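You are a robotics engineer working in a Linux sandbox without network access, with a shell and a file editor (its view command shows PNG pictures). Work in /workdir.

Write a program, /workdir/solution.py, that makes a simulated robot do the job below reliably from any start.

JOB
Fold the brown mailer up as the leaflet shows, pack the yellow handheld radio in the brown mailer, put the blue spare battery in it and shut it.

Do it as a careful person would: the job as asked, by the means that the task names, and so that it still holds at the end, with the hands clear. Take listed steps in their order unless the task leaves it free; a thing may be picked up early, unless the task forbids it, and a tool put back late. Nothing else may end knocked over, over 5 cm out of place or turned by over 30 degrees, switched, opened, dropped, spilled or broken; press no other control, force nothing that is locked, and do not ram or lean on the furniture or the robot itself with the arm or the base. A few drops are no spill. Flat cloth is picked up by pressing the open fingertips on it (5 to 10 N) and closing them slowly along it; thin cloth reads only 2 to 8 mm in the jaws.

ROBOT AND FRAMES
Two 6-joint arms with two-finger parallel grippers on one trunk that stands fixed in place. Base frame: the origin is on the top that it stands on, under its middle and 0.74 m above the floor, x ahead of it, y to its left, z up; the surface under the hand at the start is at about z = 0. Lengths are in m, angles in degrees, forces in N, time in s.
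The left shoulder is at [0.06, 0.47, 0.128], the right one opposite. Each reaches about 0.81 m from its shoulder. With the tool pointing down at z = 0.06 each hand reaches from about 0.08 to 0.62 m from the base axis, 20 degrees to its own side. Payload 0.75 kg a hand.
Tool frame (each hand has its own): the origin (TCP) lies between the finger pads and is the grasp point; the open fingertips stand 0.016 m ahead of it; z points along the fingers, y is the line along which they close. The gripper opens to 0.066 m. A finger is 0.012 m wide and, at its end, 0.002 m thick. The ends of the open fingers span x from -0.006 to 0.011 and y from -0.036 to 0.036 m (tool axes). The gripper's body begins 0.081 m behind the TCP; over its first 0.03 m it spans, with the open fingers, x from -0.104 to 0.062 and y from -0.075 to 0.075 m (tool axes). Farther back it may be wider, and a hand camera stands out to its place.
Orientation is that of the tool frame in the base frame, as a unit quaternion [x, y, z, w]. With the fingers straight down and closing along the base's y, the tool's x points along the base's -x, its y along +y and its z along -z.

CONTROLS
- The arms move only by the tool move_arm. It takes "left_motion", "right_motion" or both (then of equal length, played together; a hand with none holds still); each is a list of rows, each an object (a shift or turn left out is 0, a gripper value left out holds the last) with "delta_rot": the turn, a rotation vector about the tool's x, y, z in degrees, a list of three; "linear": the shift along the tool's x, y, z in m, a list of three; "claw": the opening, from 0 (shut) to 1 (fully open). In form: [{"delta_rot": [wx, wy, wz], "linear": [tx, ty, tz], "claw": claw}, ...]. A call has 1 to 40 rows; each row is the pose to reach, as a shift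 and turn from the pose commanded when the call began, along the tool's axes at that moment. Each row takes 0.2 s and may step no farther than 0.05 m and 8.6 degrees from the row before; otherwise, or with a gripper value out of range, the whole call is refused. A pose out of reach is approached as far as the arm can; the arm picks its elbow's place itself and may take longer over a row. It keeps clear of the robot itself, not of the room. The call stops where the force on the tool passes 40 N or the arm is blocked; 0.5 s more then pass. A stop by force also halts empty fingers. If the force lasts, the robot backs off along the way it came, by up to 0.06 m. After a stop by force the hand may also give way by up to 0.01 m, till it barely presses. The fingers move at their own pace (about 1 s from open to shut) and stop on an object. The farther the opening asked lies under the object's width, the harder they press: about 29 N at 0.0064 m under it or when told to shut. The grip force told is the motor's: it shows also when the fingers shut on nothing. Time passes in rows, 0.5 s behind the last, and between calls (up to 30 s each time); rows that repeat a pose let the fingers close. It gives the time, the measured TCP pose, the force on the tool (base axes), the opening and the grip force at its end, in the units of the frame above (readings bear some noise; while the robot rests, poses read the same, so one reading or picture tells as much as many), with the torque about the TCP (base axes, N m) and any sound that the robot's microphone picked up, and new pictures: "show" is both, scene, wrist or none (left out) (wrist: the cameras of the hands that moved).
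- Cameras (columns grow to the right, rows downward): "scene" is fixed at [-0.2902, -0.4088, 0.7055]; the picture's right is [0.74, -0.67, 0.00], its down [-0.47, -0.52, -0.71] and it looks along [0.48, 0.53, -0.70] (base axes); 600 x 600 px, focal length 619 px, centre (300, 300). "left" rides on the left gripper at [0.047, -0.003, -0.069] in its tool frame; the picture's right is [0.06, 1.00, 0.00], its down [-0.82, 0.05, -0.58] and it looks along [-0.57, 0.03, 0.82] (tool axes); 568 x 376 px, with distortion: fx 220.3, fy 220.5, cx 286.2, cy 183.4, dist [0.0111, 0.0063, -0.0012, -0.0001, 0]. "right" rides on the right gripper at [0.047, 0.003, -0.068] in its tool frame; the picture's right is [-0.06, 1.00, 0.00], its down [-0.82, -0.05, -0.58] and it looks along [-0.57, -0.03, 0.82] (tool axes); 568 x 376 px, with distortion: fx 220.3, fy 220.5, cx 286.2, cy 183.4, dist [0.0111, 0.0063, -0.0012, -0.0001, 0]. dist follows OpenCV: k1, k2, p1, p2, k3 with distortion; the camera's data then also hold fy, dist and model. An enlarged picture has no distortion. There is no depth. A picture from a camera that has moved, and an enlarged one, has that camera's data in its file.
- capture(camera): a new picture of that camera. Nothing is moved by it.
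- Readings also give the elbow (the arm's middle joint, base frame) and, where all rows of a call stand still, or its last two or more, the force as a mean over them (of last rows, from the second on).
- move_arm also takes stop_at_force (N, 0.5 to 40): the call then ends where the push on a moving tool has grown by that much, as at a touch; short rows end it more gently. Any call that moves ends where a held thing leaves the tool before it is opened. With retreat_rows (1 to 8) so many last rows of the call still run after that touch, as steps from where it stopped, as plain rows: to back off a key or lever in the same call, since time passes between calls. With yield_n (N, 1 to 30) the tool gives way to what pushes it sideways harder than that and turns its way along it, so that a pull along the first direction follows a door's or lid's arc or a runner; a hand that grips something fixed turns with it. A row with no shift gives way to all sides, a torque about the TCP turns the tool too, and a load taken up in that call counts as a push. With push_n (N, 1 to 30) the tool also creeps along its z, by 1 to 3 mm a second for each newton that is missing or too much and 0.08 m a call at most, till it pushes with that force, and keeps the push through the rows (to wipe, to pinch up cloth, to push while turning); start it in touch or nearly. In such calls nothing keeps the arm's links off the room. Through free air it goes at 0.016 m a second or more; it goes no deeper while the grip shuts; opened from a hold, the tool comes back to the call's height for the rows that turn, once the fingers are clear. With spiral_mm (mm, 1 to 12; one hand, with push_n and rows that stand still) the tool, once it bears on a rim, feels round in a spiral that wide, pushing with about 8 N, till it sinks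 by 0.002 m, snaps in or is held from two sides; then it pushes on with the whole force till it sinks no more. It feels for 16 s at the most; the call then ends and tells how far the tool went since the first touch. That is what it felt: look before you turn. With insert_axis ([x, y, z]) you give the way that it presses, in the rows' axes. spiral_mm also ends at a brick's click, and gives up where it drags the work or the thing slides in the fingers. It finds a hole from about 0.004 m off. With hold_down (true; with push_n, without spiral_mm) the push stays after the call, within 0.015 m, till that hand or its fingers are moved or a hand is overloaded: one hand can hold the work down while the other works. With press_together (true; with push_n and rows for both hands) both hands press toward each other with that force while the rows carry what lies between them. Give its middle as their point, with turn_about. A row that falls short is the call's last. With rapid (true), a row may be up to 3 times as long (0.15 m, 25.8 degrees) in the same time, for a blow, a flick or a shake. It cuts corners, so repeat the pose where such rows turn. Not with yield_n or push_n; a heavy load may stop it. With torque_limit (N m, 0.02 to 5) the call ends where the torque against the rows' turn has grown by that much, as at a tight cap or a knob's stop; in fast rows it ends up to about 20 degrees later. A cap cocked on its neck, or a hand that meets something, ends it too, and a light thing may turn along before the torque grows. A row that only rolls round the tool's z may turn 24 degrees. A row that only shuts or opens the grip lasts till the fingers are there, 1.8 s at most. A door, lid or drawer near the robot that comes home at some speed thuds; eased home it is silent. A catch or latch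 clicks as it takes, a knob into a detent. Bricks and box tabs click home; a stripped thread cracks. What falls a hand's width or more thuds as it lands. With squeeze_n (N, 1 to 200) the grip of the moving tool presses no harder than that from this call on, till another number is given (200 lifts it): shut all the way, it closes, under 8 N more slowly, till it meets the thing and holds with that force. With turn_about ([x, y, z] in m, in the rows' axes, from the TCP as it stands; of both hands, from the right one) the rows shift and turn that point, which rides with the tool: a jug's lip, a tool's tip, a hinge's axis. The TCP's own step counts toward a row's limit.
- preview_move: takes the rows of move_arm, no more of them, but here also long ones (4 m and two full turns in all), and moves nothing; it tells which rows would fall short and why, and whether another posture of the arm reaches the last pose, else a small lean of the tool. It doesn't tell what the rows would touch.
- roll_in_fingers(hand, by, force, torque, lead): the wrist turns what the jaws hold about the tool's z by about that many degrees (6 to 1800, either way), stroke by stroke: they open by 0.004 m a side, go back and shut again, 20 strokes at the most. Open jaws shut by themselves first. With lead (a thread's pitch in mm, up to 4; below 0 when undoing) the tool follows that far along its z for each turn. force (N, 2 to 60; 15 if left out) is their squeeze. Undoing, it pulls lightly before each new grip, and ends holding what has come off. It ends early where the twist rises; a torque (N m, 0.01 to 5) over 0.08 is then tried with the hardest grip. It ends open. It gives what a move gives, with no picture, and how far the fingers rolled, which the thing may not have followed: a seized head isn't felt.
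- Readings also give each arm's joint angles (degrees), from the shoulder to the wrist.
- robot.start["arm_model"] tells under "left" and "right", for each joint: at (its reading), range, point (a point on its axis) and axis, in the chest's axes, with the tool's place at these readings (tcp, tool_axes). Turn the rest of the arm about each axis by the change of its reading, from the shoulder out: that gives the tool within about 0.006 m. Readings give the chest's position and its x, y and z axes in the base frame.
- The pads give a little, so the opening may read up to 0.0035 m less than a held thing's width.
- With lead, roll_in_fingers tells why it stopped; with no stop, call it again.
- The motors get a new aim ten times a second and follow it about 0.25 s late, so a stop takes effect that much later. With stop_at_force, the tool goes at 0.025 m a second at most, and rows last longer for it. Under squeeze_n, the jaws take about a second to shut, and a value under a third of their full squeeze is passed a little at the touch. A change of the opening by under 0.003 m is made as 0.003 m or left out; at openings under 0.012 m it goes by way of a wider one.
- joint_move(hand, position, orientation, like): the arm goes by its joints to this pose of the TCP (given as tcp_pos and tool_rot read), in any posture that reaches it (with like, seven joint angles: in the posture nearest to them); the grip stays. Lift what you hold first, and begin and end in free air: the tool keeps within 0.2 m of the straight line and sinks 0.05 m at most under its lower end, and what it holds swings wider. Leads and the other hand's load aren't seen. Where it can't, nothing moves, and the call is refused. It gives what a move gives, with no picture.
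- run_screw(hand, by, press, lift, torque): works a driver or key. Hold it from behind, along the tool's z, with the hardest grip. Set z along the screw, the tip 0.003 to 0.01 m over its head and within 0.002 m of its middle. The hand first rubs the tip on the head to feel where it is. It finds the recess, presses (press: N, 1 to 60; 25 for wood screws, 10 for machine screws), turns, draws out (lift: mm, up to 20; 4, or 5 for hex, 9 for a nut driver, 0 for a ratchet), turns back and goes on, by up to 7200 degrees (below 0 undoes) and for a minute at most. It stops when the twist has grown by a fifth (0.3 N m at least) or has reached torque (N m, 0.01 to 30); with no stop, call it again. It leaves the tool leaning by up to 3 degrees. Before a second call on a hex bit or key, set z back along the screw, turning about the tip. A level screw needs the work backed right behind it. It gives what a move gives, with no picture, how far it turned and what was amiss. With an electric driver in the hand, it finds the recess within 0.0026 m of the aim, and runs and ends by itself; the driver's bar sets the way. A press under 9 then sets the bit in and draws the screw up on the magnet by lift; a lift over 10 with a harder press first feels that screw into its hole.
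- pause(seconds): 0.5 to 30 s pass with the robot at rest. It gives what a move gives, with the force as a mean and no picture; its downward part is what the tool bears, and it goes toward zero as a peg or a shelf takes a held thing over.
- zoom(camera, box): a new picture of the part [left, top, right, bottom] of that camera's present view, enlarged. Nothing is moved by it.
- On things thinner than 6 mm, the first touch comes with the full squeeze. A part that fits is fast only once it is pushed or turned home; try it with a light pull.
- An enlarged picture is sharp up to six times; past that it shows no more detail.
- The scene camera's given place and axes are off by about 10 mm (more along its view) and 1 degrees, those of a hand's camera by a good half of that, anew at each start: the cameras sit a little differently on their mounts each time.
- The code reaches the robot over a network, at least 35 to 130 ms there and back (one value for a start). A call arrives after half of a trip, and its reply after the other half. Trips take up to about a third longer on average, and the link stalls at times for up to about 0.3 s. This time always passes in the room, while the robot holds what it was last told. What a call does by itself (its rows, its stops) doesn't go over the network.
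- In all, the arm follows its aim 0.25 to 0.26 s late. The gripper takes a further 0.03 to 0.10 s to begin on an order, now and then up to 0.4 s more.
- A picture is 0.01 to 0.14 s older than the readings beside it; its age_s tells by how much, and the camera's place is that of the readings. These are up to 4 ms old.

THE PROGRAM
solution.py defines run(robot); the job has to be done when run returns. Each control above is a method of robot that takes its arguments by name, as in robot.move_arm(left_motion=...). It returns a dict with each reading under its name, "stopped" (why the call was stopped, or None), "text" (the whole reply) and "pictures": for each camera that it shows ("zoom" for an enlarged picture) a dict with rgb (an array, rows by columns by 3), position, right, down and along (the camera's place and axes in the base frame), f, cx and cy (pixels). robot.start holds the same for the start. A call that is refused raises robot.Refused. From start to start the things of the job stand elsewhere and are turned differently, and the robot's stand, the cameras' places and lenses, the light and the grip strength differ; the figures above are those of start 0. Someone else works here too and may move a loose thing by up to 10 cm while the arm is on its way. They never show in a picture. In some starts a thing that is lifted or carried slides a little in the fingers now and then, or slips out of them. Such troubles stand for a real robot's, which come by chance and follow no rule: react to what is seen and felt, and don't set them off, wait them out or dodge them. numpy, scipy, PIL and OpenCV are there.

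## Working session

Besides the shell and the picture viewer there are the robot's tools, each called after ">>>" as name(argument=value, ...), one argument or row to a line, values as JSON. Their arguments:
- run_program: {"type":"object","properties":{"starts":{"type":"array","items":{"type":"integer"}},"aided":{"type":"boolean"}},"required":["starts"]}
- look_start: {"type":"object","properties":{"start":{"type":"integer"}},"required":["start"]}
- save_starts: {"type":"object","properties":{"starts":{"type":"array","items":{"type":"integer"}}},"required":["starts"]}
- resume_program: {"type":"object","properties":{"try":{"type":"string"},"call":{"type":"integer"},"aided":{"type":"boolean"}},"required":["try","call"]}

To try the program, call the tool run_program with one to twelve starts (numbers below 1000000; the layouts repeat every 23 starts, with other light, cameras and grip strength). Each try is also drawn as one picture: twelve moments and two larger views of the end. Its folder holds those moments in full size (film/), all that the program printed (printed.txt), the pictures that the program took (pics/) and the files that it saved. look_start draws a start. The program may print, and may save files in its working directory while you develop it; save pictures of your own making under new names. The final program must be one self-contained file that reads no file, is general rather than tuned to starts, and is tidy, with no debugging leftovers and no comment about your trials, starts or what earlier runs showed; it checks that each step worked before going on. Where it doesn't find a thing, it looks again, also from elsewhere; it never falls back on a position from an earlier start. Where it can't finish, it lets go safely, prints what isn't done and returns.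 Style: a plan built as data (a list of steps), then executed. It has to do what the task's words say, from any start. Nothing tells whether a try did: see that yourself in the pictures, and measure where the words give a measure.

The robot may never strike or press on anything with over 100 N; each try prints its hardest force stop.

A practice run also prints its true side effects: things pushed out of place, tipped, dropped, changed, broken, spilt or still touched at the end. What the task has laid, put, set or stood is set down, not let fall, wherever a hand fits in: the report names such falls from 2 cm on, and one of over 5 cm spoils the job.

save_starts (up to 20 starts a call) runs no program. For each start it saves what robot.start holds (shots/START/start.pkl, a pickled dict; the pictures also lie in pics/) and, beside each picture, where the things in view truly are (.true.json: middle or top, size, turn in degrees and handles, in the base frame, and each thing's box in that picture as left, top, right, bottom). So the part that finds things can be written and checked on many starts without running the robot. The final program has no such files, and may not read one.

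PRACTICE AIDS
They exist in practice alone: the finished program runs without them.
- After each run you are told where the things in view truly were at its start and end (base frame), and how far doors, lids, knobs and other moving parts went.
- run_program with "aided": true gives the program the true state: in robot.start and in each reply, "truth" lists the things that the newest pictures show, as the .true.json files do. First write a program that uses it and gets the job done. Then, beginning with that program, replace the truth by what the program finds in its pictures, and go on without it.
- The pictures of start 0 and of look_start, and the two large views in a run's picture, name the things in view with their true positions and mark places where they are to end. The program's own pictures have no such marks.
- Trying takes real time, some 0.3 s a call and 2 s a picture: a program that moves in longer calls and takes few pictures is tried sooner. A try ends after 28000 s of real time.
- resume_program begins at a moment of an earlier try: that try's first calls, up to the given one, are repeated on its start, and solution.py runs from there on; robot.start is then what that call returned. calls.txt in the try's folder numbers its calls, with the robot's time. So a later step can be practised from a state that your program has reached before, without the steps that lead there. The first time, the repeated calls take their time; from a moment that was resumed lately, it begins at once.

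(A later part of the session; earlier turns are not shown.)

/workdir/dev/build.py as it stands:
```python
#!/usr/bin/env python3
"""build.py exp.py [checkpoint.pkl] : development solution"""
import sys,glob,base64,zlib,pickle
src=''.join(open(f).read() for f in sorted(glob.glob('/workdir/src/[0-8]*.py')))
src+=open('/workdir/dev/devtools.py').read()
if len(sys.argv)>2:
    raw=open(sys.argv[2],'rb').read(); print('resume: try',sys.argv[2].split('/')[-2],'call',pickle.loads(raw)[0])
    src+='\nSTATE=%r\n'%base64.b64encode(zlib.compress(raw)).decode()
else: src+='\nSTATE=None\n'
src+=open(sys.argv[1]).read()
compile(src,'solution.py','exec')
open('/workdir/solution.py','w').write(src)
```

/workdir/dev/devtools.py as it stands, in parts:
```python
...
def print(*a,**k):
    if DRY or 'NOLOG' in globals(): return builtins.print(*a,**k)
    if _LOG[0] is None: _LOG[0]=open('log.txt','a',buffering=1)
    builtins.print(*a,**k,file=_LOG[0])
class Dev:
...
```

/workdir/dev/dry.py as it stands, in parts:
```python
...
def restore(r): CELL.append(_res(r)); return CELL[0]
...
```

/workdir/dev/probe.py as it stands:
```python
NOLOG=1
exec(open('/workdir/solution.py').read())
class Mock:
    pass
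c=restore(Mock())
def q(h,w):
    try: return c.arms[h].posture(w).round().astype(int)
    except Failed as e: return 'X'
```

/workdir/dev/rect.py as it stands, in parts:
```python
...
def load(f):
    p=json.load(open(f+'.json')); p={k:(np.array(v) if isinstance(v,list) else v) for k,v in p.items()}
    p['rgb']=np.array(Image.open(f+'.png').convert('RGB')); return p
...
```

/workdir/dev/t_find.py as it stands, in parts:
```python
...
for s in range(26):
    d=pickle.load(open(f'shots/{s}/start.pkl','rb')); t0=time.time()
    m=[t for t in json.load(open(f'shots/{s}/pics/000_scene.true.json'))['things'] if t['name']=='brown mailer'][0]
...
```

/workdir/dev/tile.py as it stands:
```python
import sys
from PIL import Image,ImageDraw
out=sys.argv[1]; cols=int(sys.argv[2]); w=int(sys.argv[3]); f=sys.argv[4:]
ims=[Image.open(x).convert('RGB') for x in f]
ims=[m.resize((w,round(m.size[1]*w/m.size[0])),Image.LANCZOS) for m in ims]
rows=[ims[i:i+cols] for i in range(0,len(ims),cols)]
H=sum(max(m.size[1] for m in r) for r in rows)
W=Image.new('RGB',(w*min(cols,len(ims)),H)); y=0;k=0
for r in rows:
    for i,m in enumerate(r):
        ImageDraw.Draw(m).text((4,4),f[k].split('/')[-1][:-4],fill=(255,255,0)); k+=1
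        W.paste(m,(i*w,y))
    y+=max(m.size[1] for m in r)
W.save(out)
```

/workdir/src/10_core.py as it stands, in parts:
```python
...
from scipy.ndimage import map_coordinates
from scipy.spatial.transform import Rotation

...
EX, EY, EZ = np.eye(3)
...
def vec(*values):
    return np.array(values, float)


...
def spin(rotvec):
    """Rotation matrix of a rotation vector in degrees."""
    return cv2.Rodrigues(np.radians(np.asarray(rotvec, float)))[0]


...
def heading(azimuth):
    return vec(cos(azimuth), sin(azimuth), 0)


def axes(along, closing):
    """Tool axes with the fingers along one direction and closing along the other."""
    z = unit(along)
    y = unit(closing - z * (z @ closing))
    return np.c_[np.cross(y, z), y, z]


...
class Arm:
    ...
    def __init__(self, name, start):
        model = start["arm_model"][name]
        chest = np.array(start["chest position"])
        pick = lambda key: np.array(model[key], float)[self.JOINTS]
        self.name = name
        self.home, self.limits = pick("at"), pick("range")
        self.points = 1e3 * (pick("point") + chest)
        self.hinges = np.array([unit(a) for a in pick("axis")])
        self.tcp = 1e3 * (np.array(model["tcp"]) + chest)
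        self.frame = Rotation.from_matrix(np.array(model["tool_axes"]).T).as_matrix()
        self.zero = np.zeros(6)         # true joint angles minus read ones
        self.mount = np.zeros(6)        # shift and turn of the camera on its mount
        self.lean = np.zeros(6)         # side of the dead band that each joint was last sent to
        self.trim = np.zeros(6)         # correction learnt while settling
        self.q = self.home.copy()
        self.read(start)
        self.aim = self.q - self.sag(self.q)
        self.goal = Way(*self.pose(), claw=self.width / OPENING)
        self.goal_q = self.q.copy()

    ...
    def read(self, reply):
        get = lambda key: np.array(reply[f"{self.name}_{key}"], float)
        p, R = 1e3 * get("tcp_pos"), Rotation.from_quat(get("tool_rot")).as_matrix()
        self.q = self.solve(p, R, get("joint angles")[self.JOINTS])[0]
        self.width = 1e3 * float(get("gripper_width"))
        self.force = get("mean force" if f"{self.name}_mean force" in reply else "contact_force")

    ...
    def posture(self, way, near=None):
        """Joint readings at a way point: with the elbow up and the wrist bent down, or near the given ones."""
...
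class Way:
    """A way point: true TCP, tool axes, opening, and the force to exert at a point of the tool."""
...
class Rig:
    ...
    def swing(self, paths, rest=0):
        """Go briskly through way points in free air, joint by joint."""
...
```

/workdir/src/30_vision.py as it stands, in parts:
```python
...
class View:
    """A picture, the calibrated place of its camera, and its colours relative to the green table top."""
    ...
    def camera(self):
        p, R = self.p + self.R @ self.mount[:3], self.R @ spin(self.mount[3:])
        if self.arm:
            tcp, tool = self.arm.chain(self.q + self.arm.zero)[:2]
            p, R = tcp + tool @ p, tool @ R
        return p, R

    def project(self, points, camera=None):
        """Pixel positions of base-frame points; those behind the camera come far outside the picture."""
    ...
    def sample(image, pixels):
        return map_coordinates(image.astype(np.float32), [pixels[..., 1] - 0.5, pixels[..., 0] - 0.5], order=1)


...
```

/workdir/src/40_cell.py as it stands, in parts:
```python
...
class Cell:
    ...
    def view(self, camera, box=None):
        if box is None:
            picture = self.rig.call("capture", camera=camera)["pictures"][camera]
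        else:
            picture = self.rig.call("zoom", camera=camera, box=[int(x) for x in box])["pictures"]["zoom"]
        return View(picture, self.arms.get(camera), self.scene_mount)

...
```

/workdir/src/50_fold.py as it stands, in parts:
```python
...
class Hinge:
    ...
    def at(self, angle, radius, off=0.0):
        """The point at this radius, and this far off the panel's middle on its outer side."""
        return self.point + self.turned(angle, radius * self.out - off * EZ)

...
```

View /workdir/tmp/a.png

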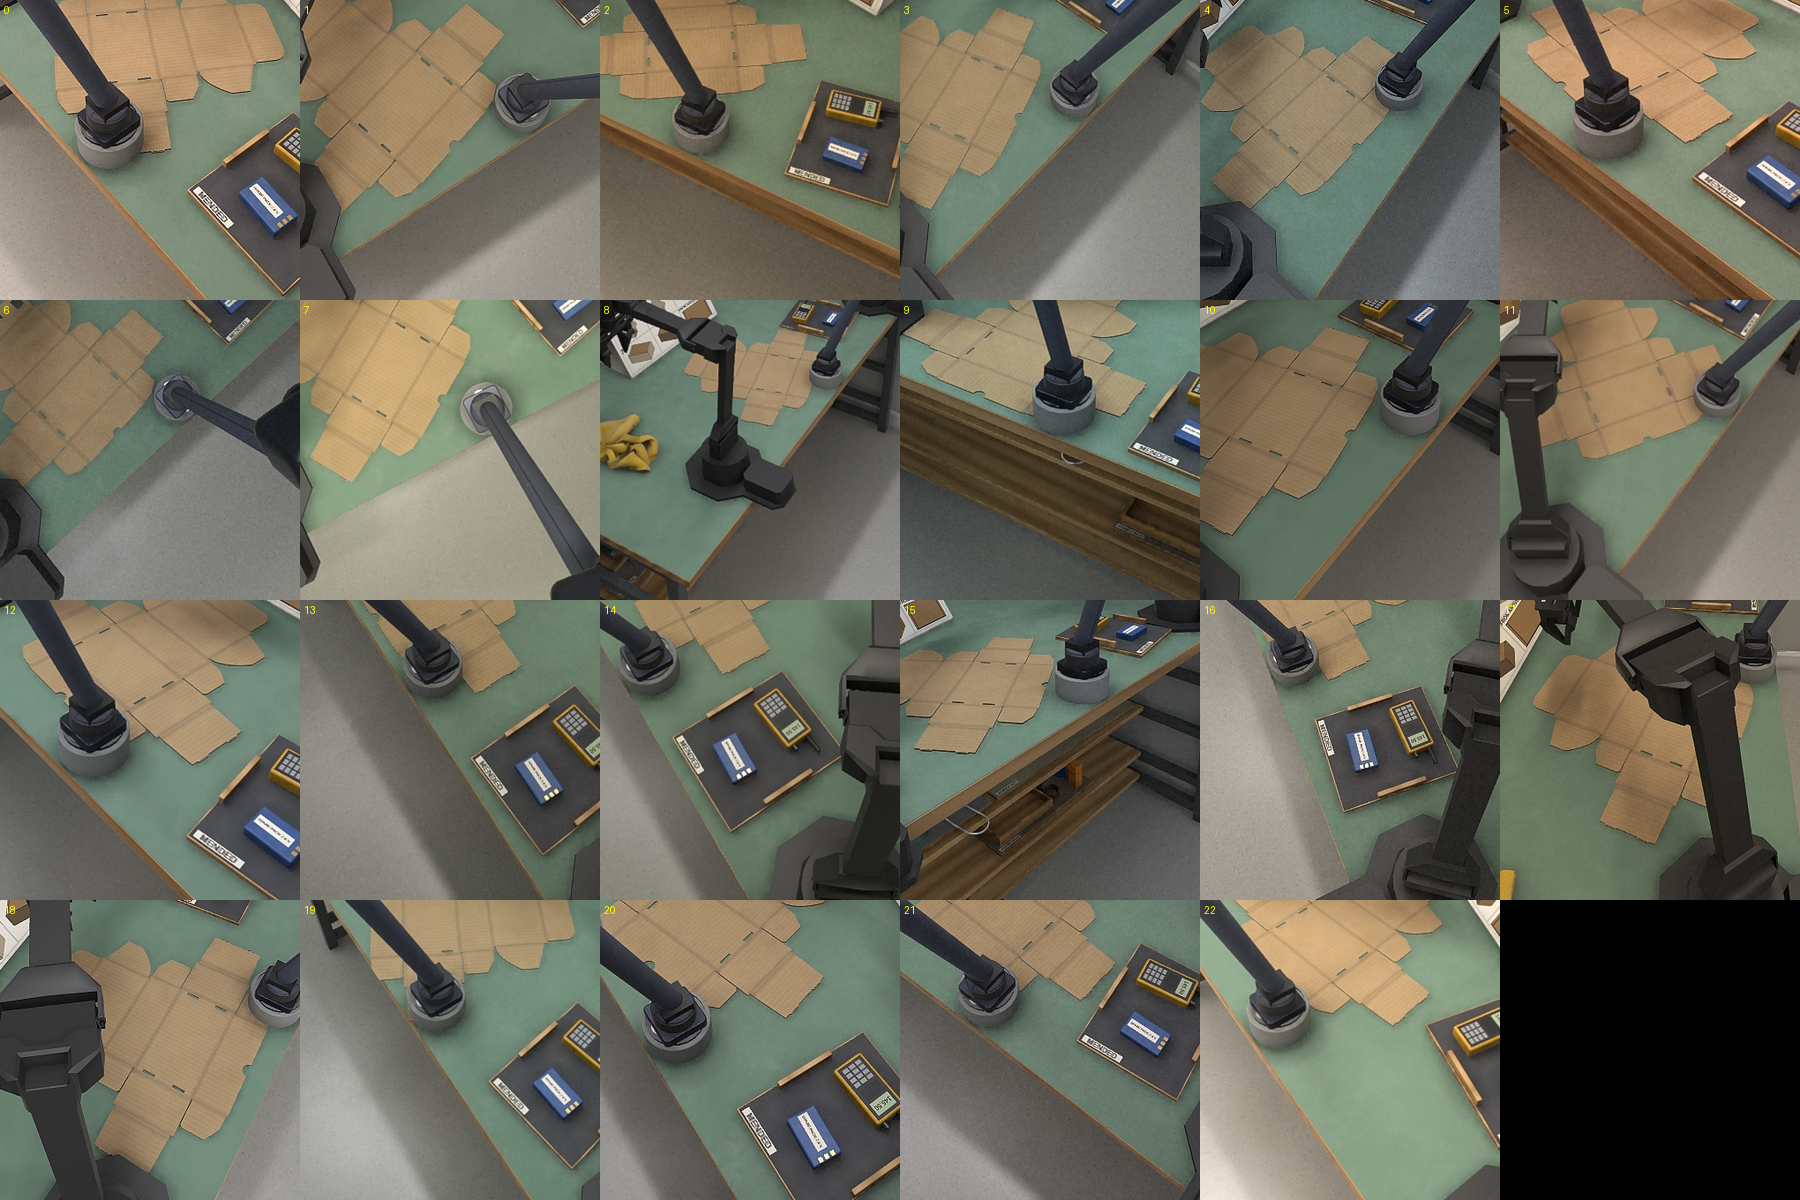

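```bash
cd /workdir && cat > dev/e28.py <<'EOF'
def run(robot):
    c=restore(robot); m=c.mailer; V=[]
    R=axes(-EZ,-EX)
    print(R)
    for p in ((170,-230,260),(136,-223,160),(136,-223,110),(60,-221,160)):
        w=Way(vec(*p),R,1); print(c.arms['right'].posture(w))
        c.rig.swing({'right':[w]},rest=2); V.append(c.view('right')); V.append(c.view('right',[184,0,384,200]))
        print([ (k,t['centre'],t['yaw']) for k,t in Dev.T.items() if 'radio' in k or 'battery' in k])
    pickle.dump([(v.rgb,v.lens,v.camera()) for v in V],open('views.pkl','wb'))
EOF
python3 dev/build.py dev/e28.py runs/048_start14/ck_ready.pkl; python3 dev/dry.py -v 2>&1 | head -12; python3 - <<'EOF'
import json,glob
for s in range(23):
    T={}
    for f in glob.glob(f'/workdir/shots/{s}/pics/*true.json'):
        t=json.load(open(f)); t=t if isinstance(t,list) else t['things']
        for x in t: T[x['name']]=x
    print(s,*[f"{k.split()[-1]}({x['centre'][0]*1e3:.0f},{x['centre'][1]*1e3:.0f},{x['yaw']:.0f})" for k,x in T.items() if 'mailer' not in k])
EOF
```

```text
resume: try 048_start14 call 297
[[ 0. -1. -0.]
 [-1.  0. -0.]
 [ 0.  0. -1.]]
[ 63.9 -18.  102.3   3.8  95.1 -19.6]
  2s run 5 {} r[ 64 -18 102   4  95 -20]
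[]
[ 71.5 -17.6 121.2   3.8  75.8 -12.1]
  3s run 4 {} r[ 71 -18 121   4  76 -12]
[]
[ 71.5 -14.3 128.3   3.8  65.4 -12.1]
  4s run 3 {} r[ 71 -14 128   4  65 -12]
[]
0 radio(186,-242,-90) battery(86,-233,-97) board(131,-235,-93)
1 radio(237,-262,-81) battery(136,-270,-88) board(181,-265,-84)
2 radio(160,-244,-79) battery(60,-254,-86)
3 radio(177,-247,-83) battery(76,-250,-90) board(121,-247,-86)
4 radio(191,-265,-79) battery(91,-275,-86) board(136,-269,-82)
5 radio(174,-246,-89) battery(74,-238,-96) board(119,-240,-92)
6 radio(178,-256,-85) battery(77,-257,-92)
7 radio(204,-230,-74) battery(105,-250,-81) board(149,-240,-77)Traceback (most recent call last):
  File "<stdin>", line 7, in <module>
KeyError: 'yaw'
```

>>> resume_program(
  try="048_start14",
  call=297,
  aided=true,
)

```text
start 14: the program ran to its end; ended at 460 s after 12 calls; force stops 0; side effects: none; picture: runs/049_start14/film.png
truly, at the start (base frame, m): brown mailer middle [0.156, 0.147, 0.002], turned -92.0 degrees; yellow handheld radio middle [0.136, -0.223, 0.021], turned -86.0 degrees; brown mailer inside top [0.16, 0.147, 0.003], turned -92.0 degrees; blue spare battery middle [0.035, -0.221, 0.019], turned -93.0 degrees; brown mailer lid middle [0.327, 0.141, 0.002], turned to -0.0 degrees (shut 90.0, open 0.0); brown mailer back wall middle [0.242, 0.144, 0.002], turned to -0.0 degrees (shut 90.0, open 0.0); brown mailer left lid wing middle [0.331, 0.244, 0.002], turned to 0.0 degrees (shut 90.0, open 0.0); brown mailer left back ear middle [0.245, 0.255, 0.002], turned to 0.0 degrees (shut 90.0, open 0.0); brown mailer tuck flap middle [0.408, 0.138, 0.002], turned to -0.0 degrees (shut 90.0, open 0.0); brown mailer right lid wing middle [0.323, 0.037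, 0.002], turned to 0.0 degrees (shut 90.0, open 0.0); brown mailer right back ear middle [0.237, 0.033, 0.002], turned to 0.0 degrees (shut 90.0, open 0.0); brown mailer left outer wall middle [0.161, 0.271, 0.002], turned to -0.0 degrees (shut 90.0, open 0.0); brown mailer left wall top middle [0.162, 0.307, 0.002], turned to 0.0 degrees (shut 90.0, open 0.0); brown mailer right inner wall middle [0.148, -0.047, 0.002], turned to 0.0 degrees (shut 90.0, open 0.0); mailer leaflet middle [0.565, -0.026, 0.133], turned -82.0 degrees; brown mailer right outer wall middle [0.151, 0.024, 0.002], turned to -0.0 degrees (shut 90.0, open 0.0)
truly, at the end (base frame, m): brown mailer middle [0.189, 0.002, 0.002], turned -91.0 degrees; yellow handheld radio middle [0.136, -0.223, 0.021], turned -86.0 degrees; brown mailer inside top [0.193, 0.002, 0.003], turned -91.0 degrees; blue spare battery middle [0.035, -0.221, 0.019], turned -93.0 degrees; brown mailer left lid wing middle [0.252, 0.081, 0.124], turned to 89.8 degrees (shut 90.0, open 0.0); brown mailer left wall top middle [0.19, 0.089, 0.067], turned to 88.6 degrees (shut 90.0, open 0.0); black job board middle [0.08, -0.22, 0.012], turned -89.0 degrees; brown mailer left outer wall middle [0.19, 0.093, 0.034], turned to 89.6 degrees (shut 90.0, open 0.0); brown mailer left back ear middle [0.22, 0.089, 0.033], turned to 89.5 degrees (shut 90.0, open 0.0); brown mailer left inner wall middle [0.19, 0.085, 0.035], turned to 90.7 degrees (shut 90.0, open 0.0); brown mailer tuck flap middle [0.295, 0.001, 0.184], turned to 41.2 degrees (shut 90.0, open 0.0); brown mailer lid middle [0.272, 0.001, 0.111], turned to -31.2 degrees (shut 90.0, open 0.0); brown mailer right wall top middle [0.188, -0.086, 0.067], turned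 to 78.0 degrees (shut 90.0, open 0.0); brown mailer right front ear middle [0.158, -0.086, 0.033], turned to 89.5 degrees (shut 90.0, open 0.0); brown mailer back wall middle [0.243, 0.001, 0.034], turned to 89.1 degrees (shut 90.0, open 0.0); brown mailer right outer wall middle [0.188, -0.089, 0.034], turned to 89.7 degrees (shut 90.0, open 0.0)
truly, parts that move: brown mailer lid turns from 90 (shut) to 0 (open) degrees: -0 at the start, -59.2 to -0 on the way, -31.2 at the end; brown mailer back wall turns from 90 (shut) to 0 (open) degrees: -0 at the start, -0 to 91.2 on the way, 89.1 at the end; brown mailer left lid wing turns from 90 (shut) to 0 (open) degrees: 0 at the start, 0 to 158.9 on the way, 89.8 at the end; brown mailer left back ear turns from 90 (shut) to 0 (open) degrees: 0 at the start, 0 to 89.5 on the way, 89.5 at the end; brown mailer tuck flap turns from 90 (shut) to 0 (open) degrees: -0 at the start, -0 to 103.1 on the way, 41.2 at the end; brown mailer right lid wing turns from 90 (shut) to 0 (open) degrees: 0 at the start, 0 to 160.5 on the way, 92.2 at the end; brown mailer right back ear turns from 90 (shut) to 0 (open) degrees: 0 at the start, 0 to 89.5 on the way, 89.5 at the end; brown mailer left outer wall turns from 90 (shut) to 0 (open) degrees: -0 at the start, -0 to 89.6 on the way, 89.6 at the end
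```

```bash
cd /workdir && cut -c1-200 runs/049_start14/log.txt | tail -8; python3 dev/tile.py tmp/a.png 4 480 runs/049_start14/pics/*.png; python3 - <<'EOF'
import json,glob
for s in range(8,26):
    T={}
    for f in glob.glob(f'/workdir/shots/{s}/pics/*true.json'):
        t=json.load(open(f)); t=t if isinstance(t,list) else t['things']
        for x in t: T[x['name']]=x
    print(s,*[f"{k.split()[-1]}({x['centre'][0]*1e3:.0f},{x['centre'][1]*1e3:.0f},{x.get('yaw')})" for k,x in T.items() if 'mailer' not in k and 'centre' in x])
EOF
```

```text
[ 63.9 -18.  102.3   3.8  95.1 -19.6]
[('yellow handheld radio', [0.136, -0.223, 0.021], -86.0), ('blue spare battery', [0.035, -0.221, 0.019], -93.0)]
[ 71.5 -17.6 121.2   3.8  75.8 -12.1]
[('yellow handheld radio', [0.136, -0.223, 0.021], -86.0), ('blue spare battery', [0.035, -0.221, 0.019], -93.0)]
[ 71.5 -14.3 128.3   3.8  65.4 -12.1]
[('yellow handheld radio', [0.136, -0.223, 0.021], -86.0), ('blue spare battery', [0.035, -0.221, 0.019], -93.0)]
[ 88.5 -19.5 122.8   3.8  76.    5. ]
[('yellow handheld radio', [0.136, -0.223, 0.021], -86.0), ('blue spare battery', [0.035, -0.221, 0.019], -93.0)]
8 radio(213,-263,-81.0) battery(112,-270,-88.0) duster(352,551,None) board(157,-265,-84.0)
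9 radio(135,-225,-89.0) battery(34,-218,-96.0) board(79,-220,-92.0)
10 radio(207,-222,-86.0) battery(106,-221,-93.0) board(151,-220,-89.0)
11 radio(197,-249,-85.0) battery(96,-249,-92.0) board(141,-248,-88.0)
12 radio(170,-261,-79.0) battery(70,-271,-86.0)
13 radio(137,-250,-84.0) battery(37,-251,-91.0) board(82,-249,-87.0)
14 radio(136,-223,-86.0) battery(35,-221,-93.0)
15 radio(173,-256,-78.0) battery(73,-270,-85.0)
16 radio(150,-239,-92.0) battery(50,-227,-99.0) board(95,-231,-95.0)
17 radio(133,-252,-88.0) battery(32,-247,-95.0) board(77,-248,-91.0)
18 radio(232,-287,-174.0) battery(229,-187,179.0) board(232,-232,-177.0)
19 radio(171,-234,-79.0) battery(70,-245,-86.0) board(115,-239,-82.0)
20 radio(170,-246,-88.0) battery(70,-240,-95.0)
21 radio(199,-240,-82.0) battery(98,-246,-89.0)
22 radio(265,-223,-11.0) battery(238,-321,-18.0) board(248,-277,-14.0)
23 radio(186,-242,-90.0) battery(86,-233,-97.0) board(131,-235,-93.0)
24 radio(237,-262,-81.0) battery(136,-270,-88.0) board(181,-265,-84.0)
25 radio(160,-244,-79.0) battery(60,-254,-86.0)
```

View /workdir/tmp/a.png

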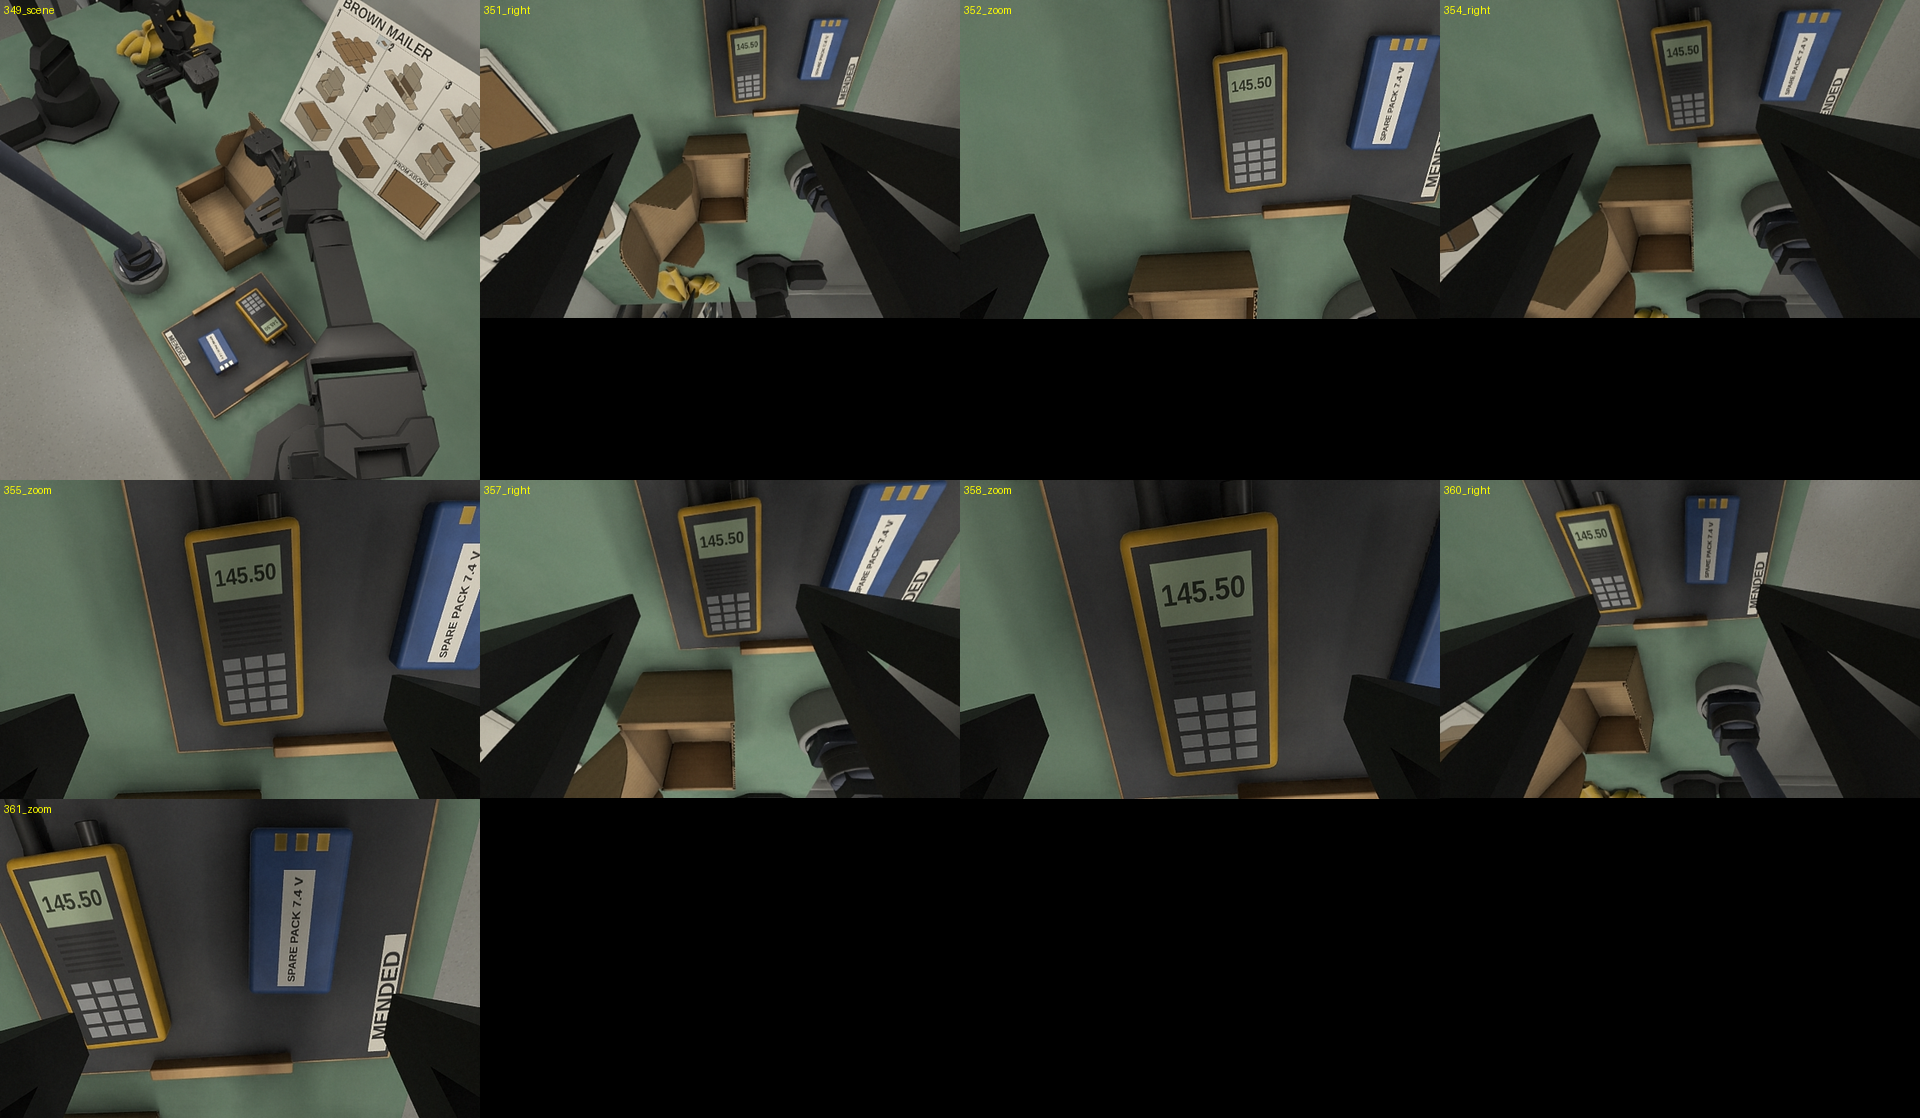

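```bash
cd /workdir && cat > tmp/p2.py <<'EOF'
exec(open('/workdir/dev/probe.py').read())
from PIL import Image
V=pickle.load(open('runs/049_start14/views.pkl','rb'))
def mk(i):
    v=object.__new__(View); v.rgb,v.lens,cam=V[i]; v.camera=lambda:cam; return v
out=[]
for i,(x,y,yaw,z) in ((1,(136,-223,-86,32)),(3,(136,-223,-86,32)),(5,(136,-223,-86,32)),(7,(35,-221,-93,27)),(6,(35,-221,-93,27))):
    v=mk(i); a,b=np.meshgrid(np.arange(-80,80,.25),np.arange(-40,40,.25))
    P=vec(x,y,z)+a[...,None]*heading(yaw)-b[...,None]*heading(yaw+90)
    px=v.project(P).astype(np.float32)-.5
    im=cv2.remap(v.rgb,px[...,0],px[...,1],cv2.INTER_LINEAR); im=np.clip(im*1.4,0,255).astype(np.uint8)
    for k in range(0,640,40): im[:8,k]=255; im[156:164,k]=(255,0,0)
    for k in range(0,320,40): im[k,:8]=255; im[k,316:324]=(255,0,0)
    out.append(im)
out.append(out[0]*0)
Image.fromarray(np.vstack([np.hstack(out[:3]),np.hstack(out[3:])])).save('tmp/a.png')
EOF
python3 tmp/p2.py
```

```text
(no output)
```

View /workdir/tmp/a.png

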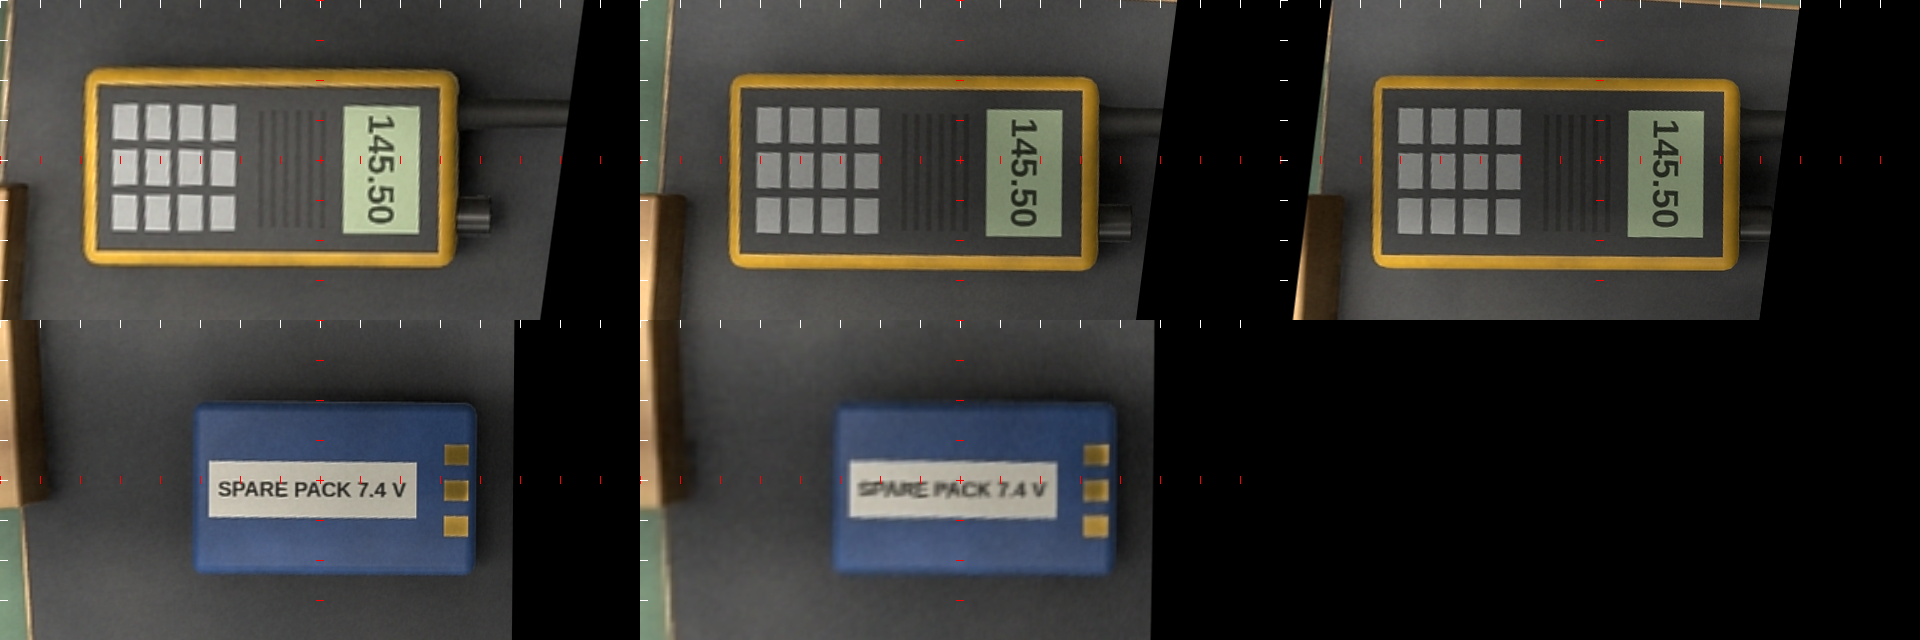

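```bash
cd /workdir && cat > src/35_items.py <<'EOF'


# ---------------------------------------------------------------- the things to pack

class Item:
    """A flat thing with a coloured rim: its body's size, the rim's width, and how far it sticks out at its head."""

    def __init__(self, name, size, rim, head, tint):
        self.name, self.size, self.rim, self.head, self.tint = name, vec(*size), rim, head, tint
        along, across = np.meshgrid(*(np.arange(-half - 5.5, half + 6) for half in self.size[:2] / 2))
        self.spots = np.c_[along.ravel(), across.ravel()]
        depth = (self.size[:2] / 2 - np.abs(self.spots)).min(1)
        self.band, self.margin = (depth > 0) & (depth < rim), depth < -1
        self.weights = self.band / self.band.sum() - self.margin / self.margin.sum()

    def laid(self, place, z, spots=None):
        """Points of the top face when the body's middle and its head's azimuth are at this place."""
        flat = place[:2] + (self.spots if spots is None else spots) @ spin(place[2] * EZ)[:2, :2].T
        return np.c_[flat, np.full(len(flat), z)]

    def find(self, view, floor, middle, reach):
        """Where a view shows it lying at this height within reach of a point: x, y and azimuth, or None."""
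        cell, z, camera = 2.0, floor + self.size[2], view.camera()
        colour = np.clip(self.tint(view), 0, 1).astype(np.float32)
        shown = lambda image, points: view.sample(image, view.project(points, camera))
        half = int(np.hypot(*self.size[:2]) / 2 / cell) + 5
        steps = cell * np.arange(-int(reach / cell) - half, int(reach / cell) + half + 1)
        grid = np.stack([*np.meshgrid(middle[0] + steps, middle[1] + steps), np.full((len(steps),) * 2, z)], -1)
        evidence, best = shown(colour, grid), (-np.inf, None)
        for turn in range(0, 180, 5):
            pattern = np.zeros((2 * half + 1,) * 2, np.float32)
            columns, rows = np.round(self.laid(vec(0, 0, turn), 0)[:, :2].T / cell).astype(int) + half
            np.add.at(pattern, (rows, columns), self.weights)
            _, score, _, (column, row) = cv2.minMaxLoc(cv2.matchTemplate(evidence, pattern, cv2.TM_CCORR))
            if score > best[0]:
                best = score, vec(*grid[row + half, column + half, :2], turn)
        result = minimize(lambda place: -shown(colour, self.laid(place, z)) @ self.weights, best[1], method="Nelder-Mead",
                          options={"initial_simplex": best[1] + 2 * np.eye(4, 3), "xatol": 0.1, "fatol": 1e-3})
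        place, self.score = result.x, -result.fun
        if self.score < 0.3:
            return None
        keys = self.spots[(np.abs(self.spots[:, 0] + 13) < 3) & (np.abs(self.spots[:, 1]) < 14)]
        if shown(view.light, self.laid(place, z, keys)).mean() < shown(view.light, self.laid(place, z, -keys)).mean():
            place[2] -= 180
        return place

    def on_table(self, view, place):
        around = self.laid(place, 0, 1.3 * self.spots[self.margin])
        return view.sample(view.table, view.project(around)).mean() > 0.6


BOARD = 10.0
RADIO = Item("radio", (93, 49, 22), 4, 32, lambda view: np.minimum((view.green - 0.3) / 0.5, view.red / 0.2))
BATTERY = Item("battery", (72, 44, 17), 5, 0, lambda view: (-view.green - 0.35) / 0.25 * (view.light > 20))
EOF
sed -i 's/^from scipy.spatial.transform import Rotation/from scipy.optimize import minimize\nfrom scipy.spatial.transform import Rotation/' src/10_core.py
python3 dev/build.py dev/e28.py runs/048_start14/ck_ready.pkl
cat > tmp/p3.py <<'EOF'
exec(open('/workdir/dev/probe.py').read())
import json,glob
V=pickle.load(open('runs/049_start14/views.pkl','rb'))
def mk(i):
    rgb,lens,cam=V[i]; v=View({'rgb':rgb,**lens,'position':cam[0]/1e3,'right':cam[1][:,0],'down':cam[1][:,1],'along':cam[1][:,2]},None,np.zeros(6)); return v
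for i in (0,2,4,6):
    v=mk(i); t=time.time()
    print(i,*[(it.find(v,BOARD,(170,-250),250),round(it.score,2)) for it in (RADIO,BATTERY)],round(time.time()-t,2))
for s in range(26):
    st=pickle.load(open(f'shots/{s}/start.pkl','rb')); v=View(st['pictures']['scene'],None,np.zeros(6))
    T={}
    for f in glob.glob(f'/workdir/shots/{s}/pics/*true.json'):
        t=json.load(open(f)); t=t if isinstance(t,list) else t['things']
        for x in t: T[x['name'].split()[-1]]=x
    o=[]
    for it in (RADIO,BATTERY):
        p=it.find(v,BOARD,(200,0),480); t=T[it.name]; g=vec(*t['centre'][:2],0)*1e3-it.head/2*heading(t['yaw']); g[2]=t['yaw']
        o.append(f"{None if p is None else np.r_[(p-g)[:2],((p-g)[2]+180)%360-180]} {it.score:.2f}")
    print(s,*o)
EOF
python3 tmp/p3.py
```

```text
resume: try 048_start14 call 297
0 (array([ 133.6, -211.2,  -86.6]), np.float64(0.34)) (array([  36.5, -223.5,   86.7]), np.float64(0.54)) 0.46
2 (array([ 132.1, -211.7,  -86.4]), np.float64(0.44)) (array([  36.3, -224.5,   86.7]), np.float64(0.6)) 0.38
4 (array([ 131.9, -212. ,  -86.3]), np.float64(0.46)) (array([  37.3, -223.7,   87.6]), np.float64(0.45)) 0.39
6 (array([ 128.6, -212. ,  -86.4]), np.float64(0.47)) (array([  32.3, -224.2,  -93.7]), np.float64(0.5)) 0.4
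0 [-29.2  -4.5  -0.5] 0.47 [-24.4  -2.6 179.6] 0.54
1 [ 2.9 20.3  0.7] 0.47 [   5.7   19.3 -178.9] 0.64
2 [-16.5 -19.3  -1.3] 0.43 [-11.1 -13.7 179.2] 0.45
3 [-4.3 25.6 -0.3] 0.46 [  -1.5   24.7 -179.8] 0.64
4 [ 4.9 21.  -0.2] 0.46 [ 7.2 17.1  0.4] 0.66
5 [6.6 3.2 0. ] 0.45 [13.   2.2 -3.8] 0.36
6 [10.7  9.7  0.7] 0.34 [  12.1    8.8 -179.3] 0.50
7 None 0.23 [-14.6  13.4 179.7] 0.42
8 [  9.3 -33.7   0.6] 0.36 [  15.   -41.7 -174.2] 0.45
9 [ 15.4 -15.2  -0.1] 0.46 [  16.3  -13.5 -179. ] 0.35
10 [-33.6  31.   -0.3] 0.46 [-23.1  27.6 179.9] 0.46
11 [ 5.2 11.5  0.9] 0.44 [   8.6    8.1 -178.3] 0.63
12 [-24.5 -21.6  -1.5] 0.49 [-17.2 -17.5  -1.3] 0.56
13 [ 1.7 -2.2 -1.4] 0.43 [  1.9   1.9 178.4] 0.42
14 [ 0.2  4.4 -1. ] 0.44 [  3.4   7.5 178.9] 0.36
15 None 0.23 [  6.7  14.7 179.5] 0.36
16 [12.5 -5.5  0.1] 0.39 [13.4 -3.2  0.2] 0.34
17 None 0.28 [ 7.8 35.3 -0.2] 0.53
18 [-31.6  21.2   1.6] 0.39 [ -28.8   12.4 -179.2] 0.48
19 [ -5.9 -17.   -0.5] 0.44 [ -2.4 -13.2  -0.3] 0.45
20 [ 0.8 -6.3 -1.2] 0.45 [  2.   -3.6 178.8] 0.43
21 [ 8.2 -0.2 -0.8] 0.42 [11.1  4.4 -0.5] 0.49
22 [-6.5  3.   0.4] 0.46 [  -6.7    8.3 -179.7] 0.63
23 [-18.2  -2.4   0. ] 0.48 [ -12.2   -1.7 -180. ] 0.58
24 [-7.5 -3.6  0.3] 0.44 [-3.9 -0.8  0.4] 0.51
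25 [-7.2  7.5 -0.7] 0.46 [-4.4 10.  -0.8] 0.49
```

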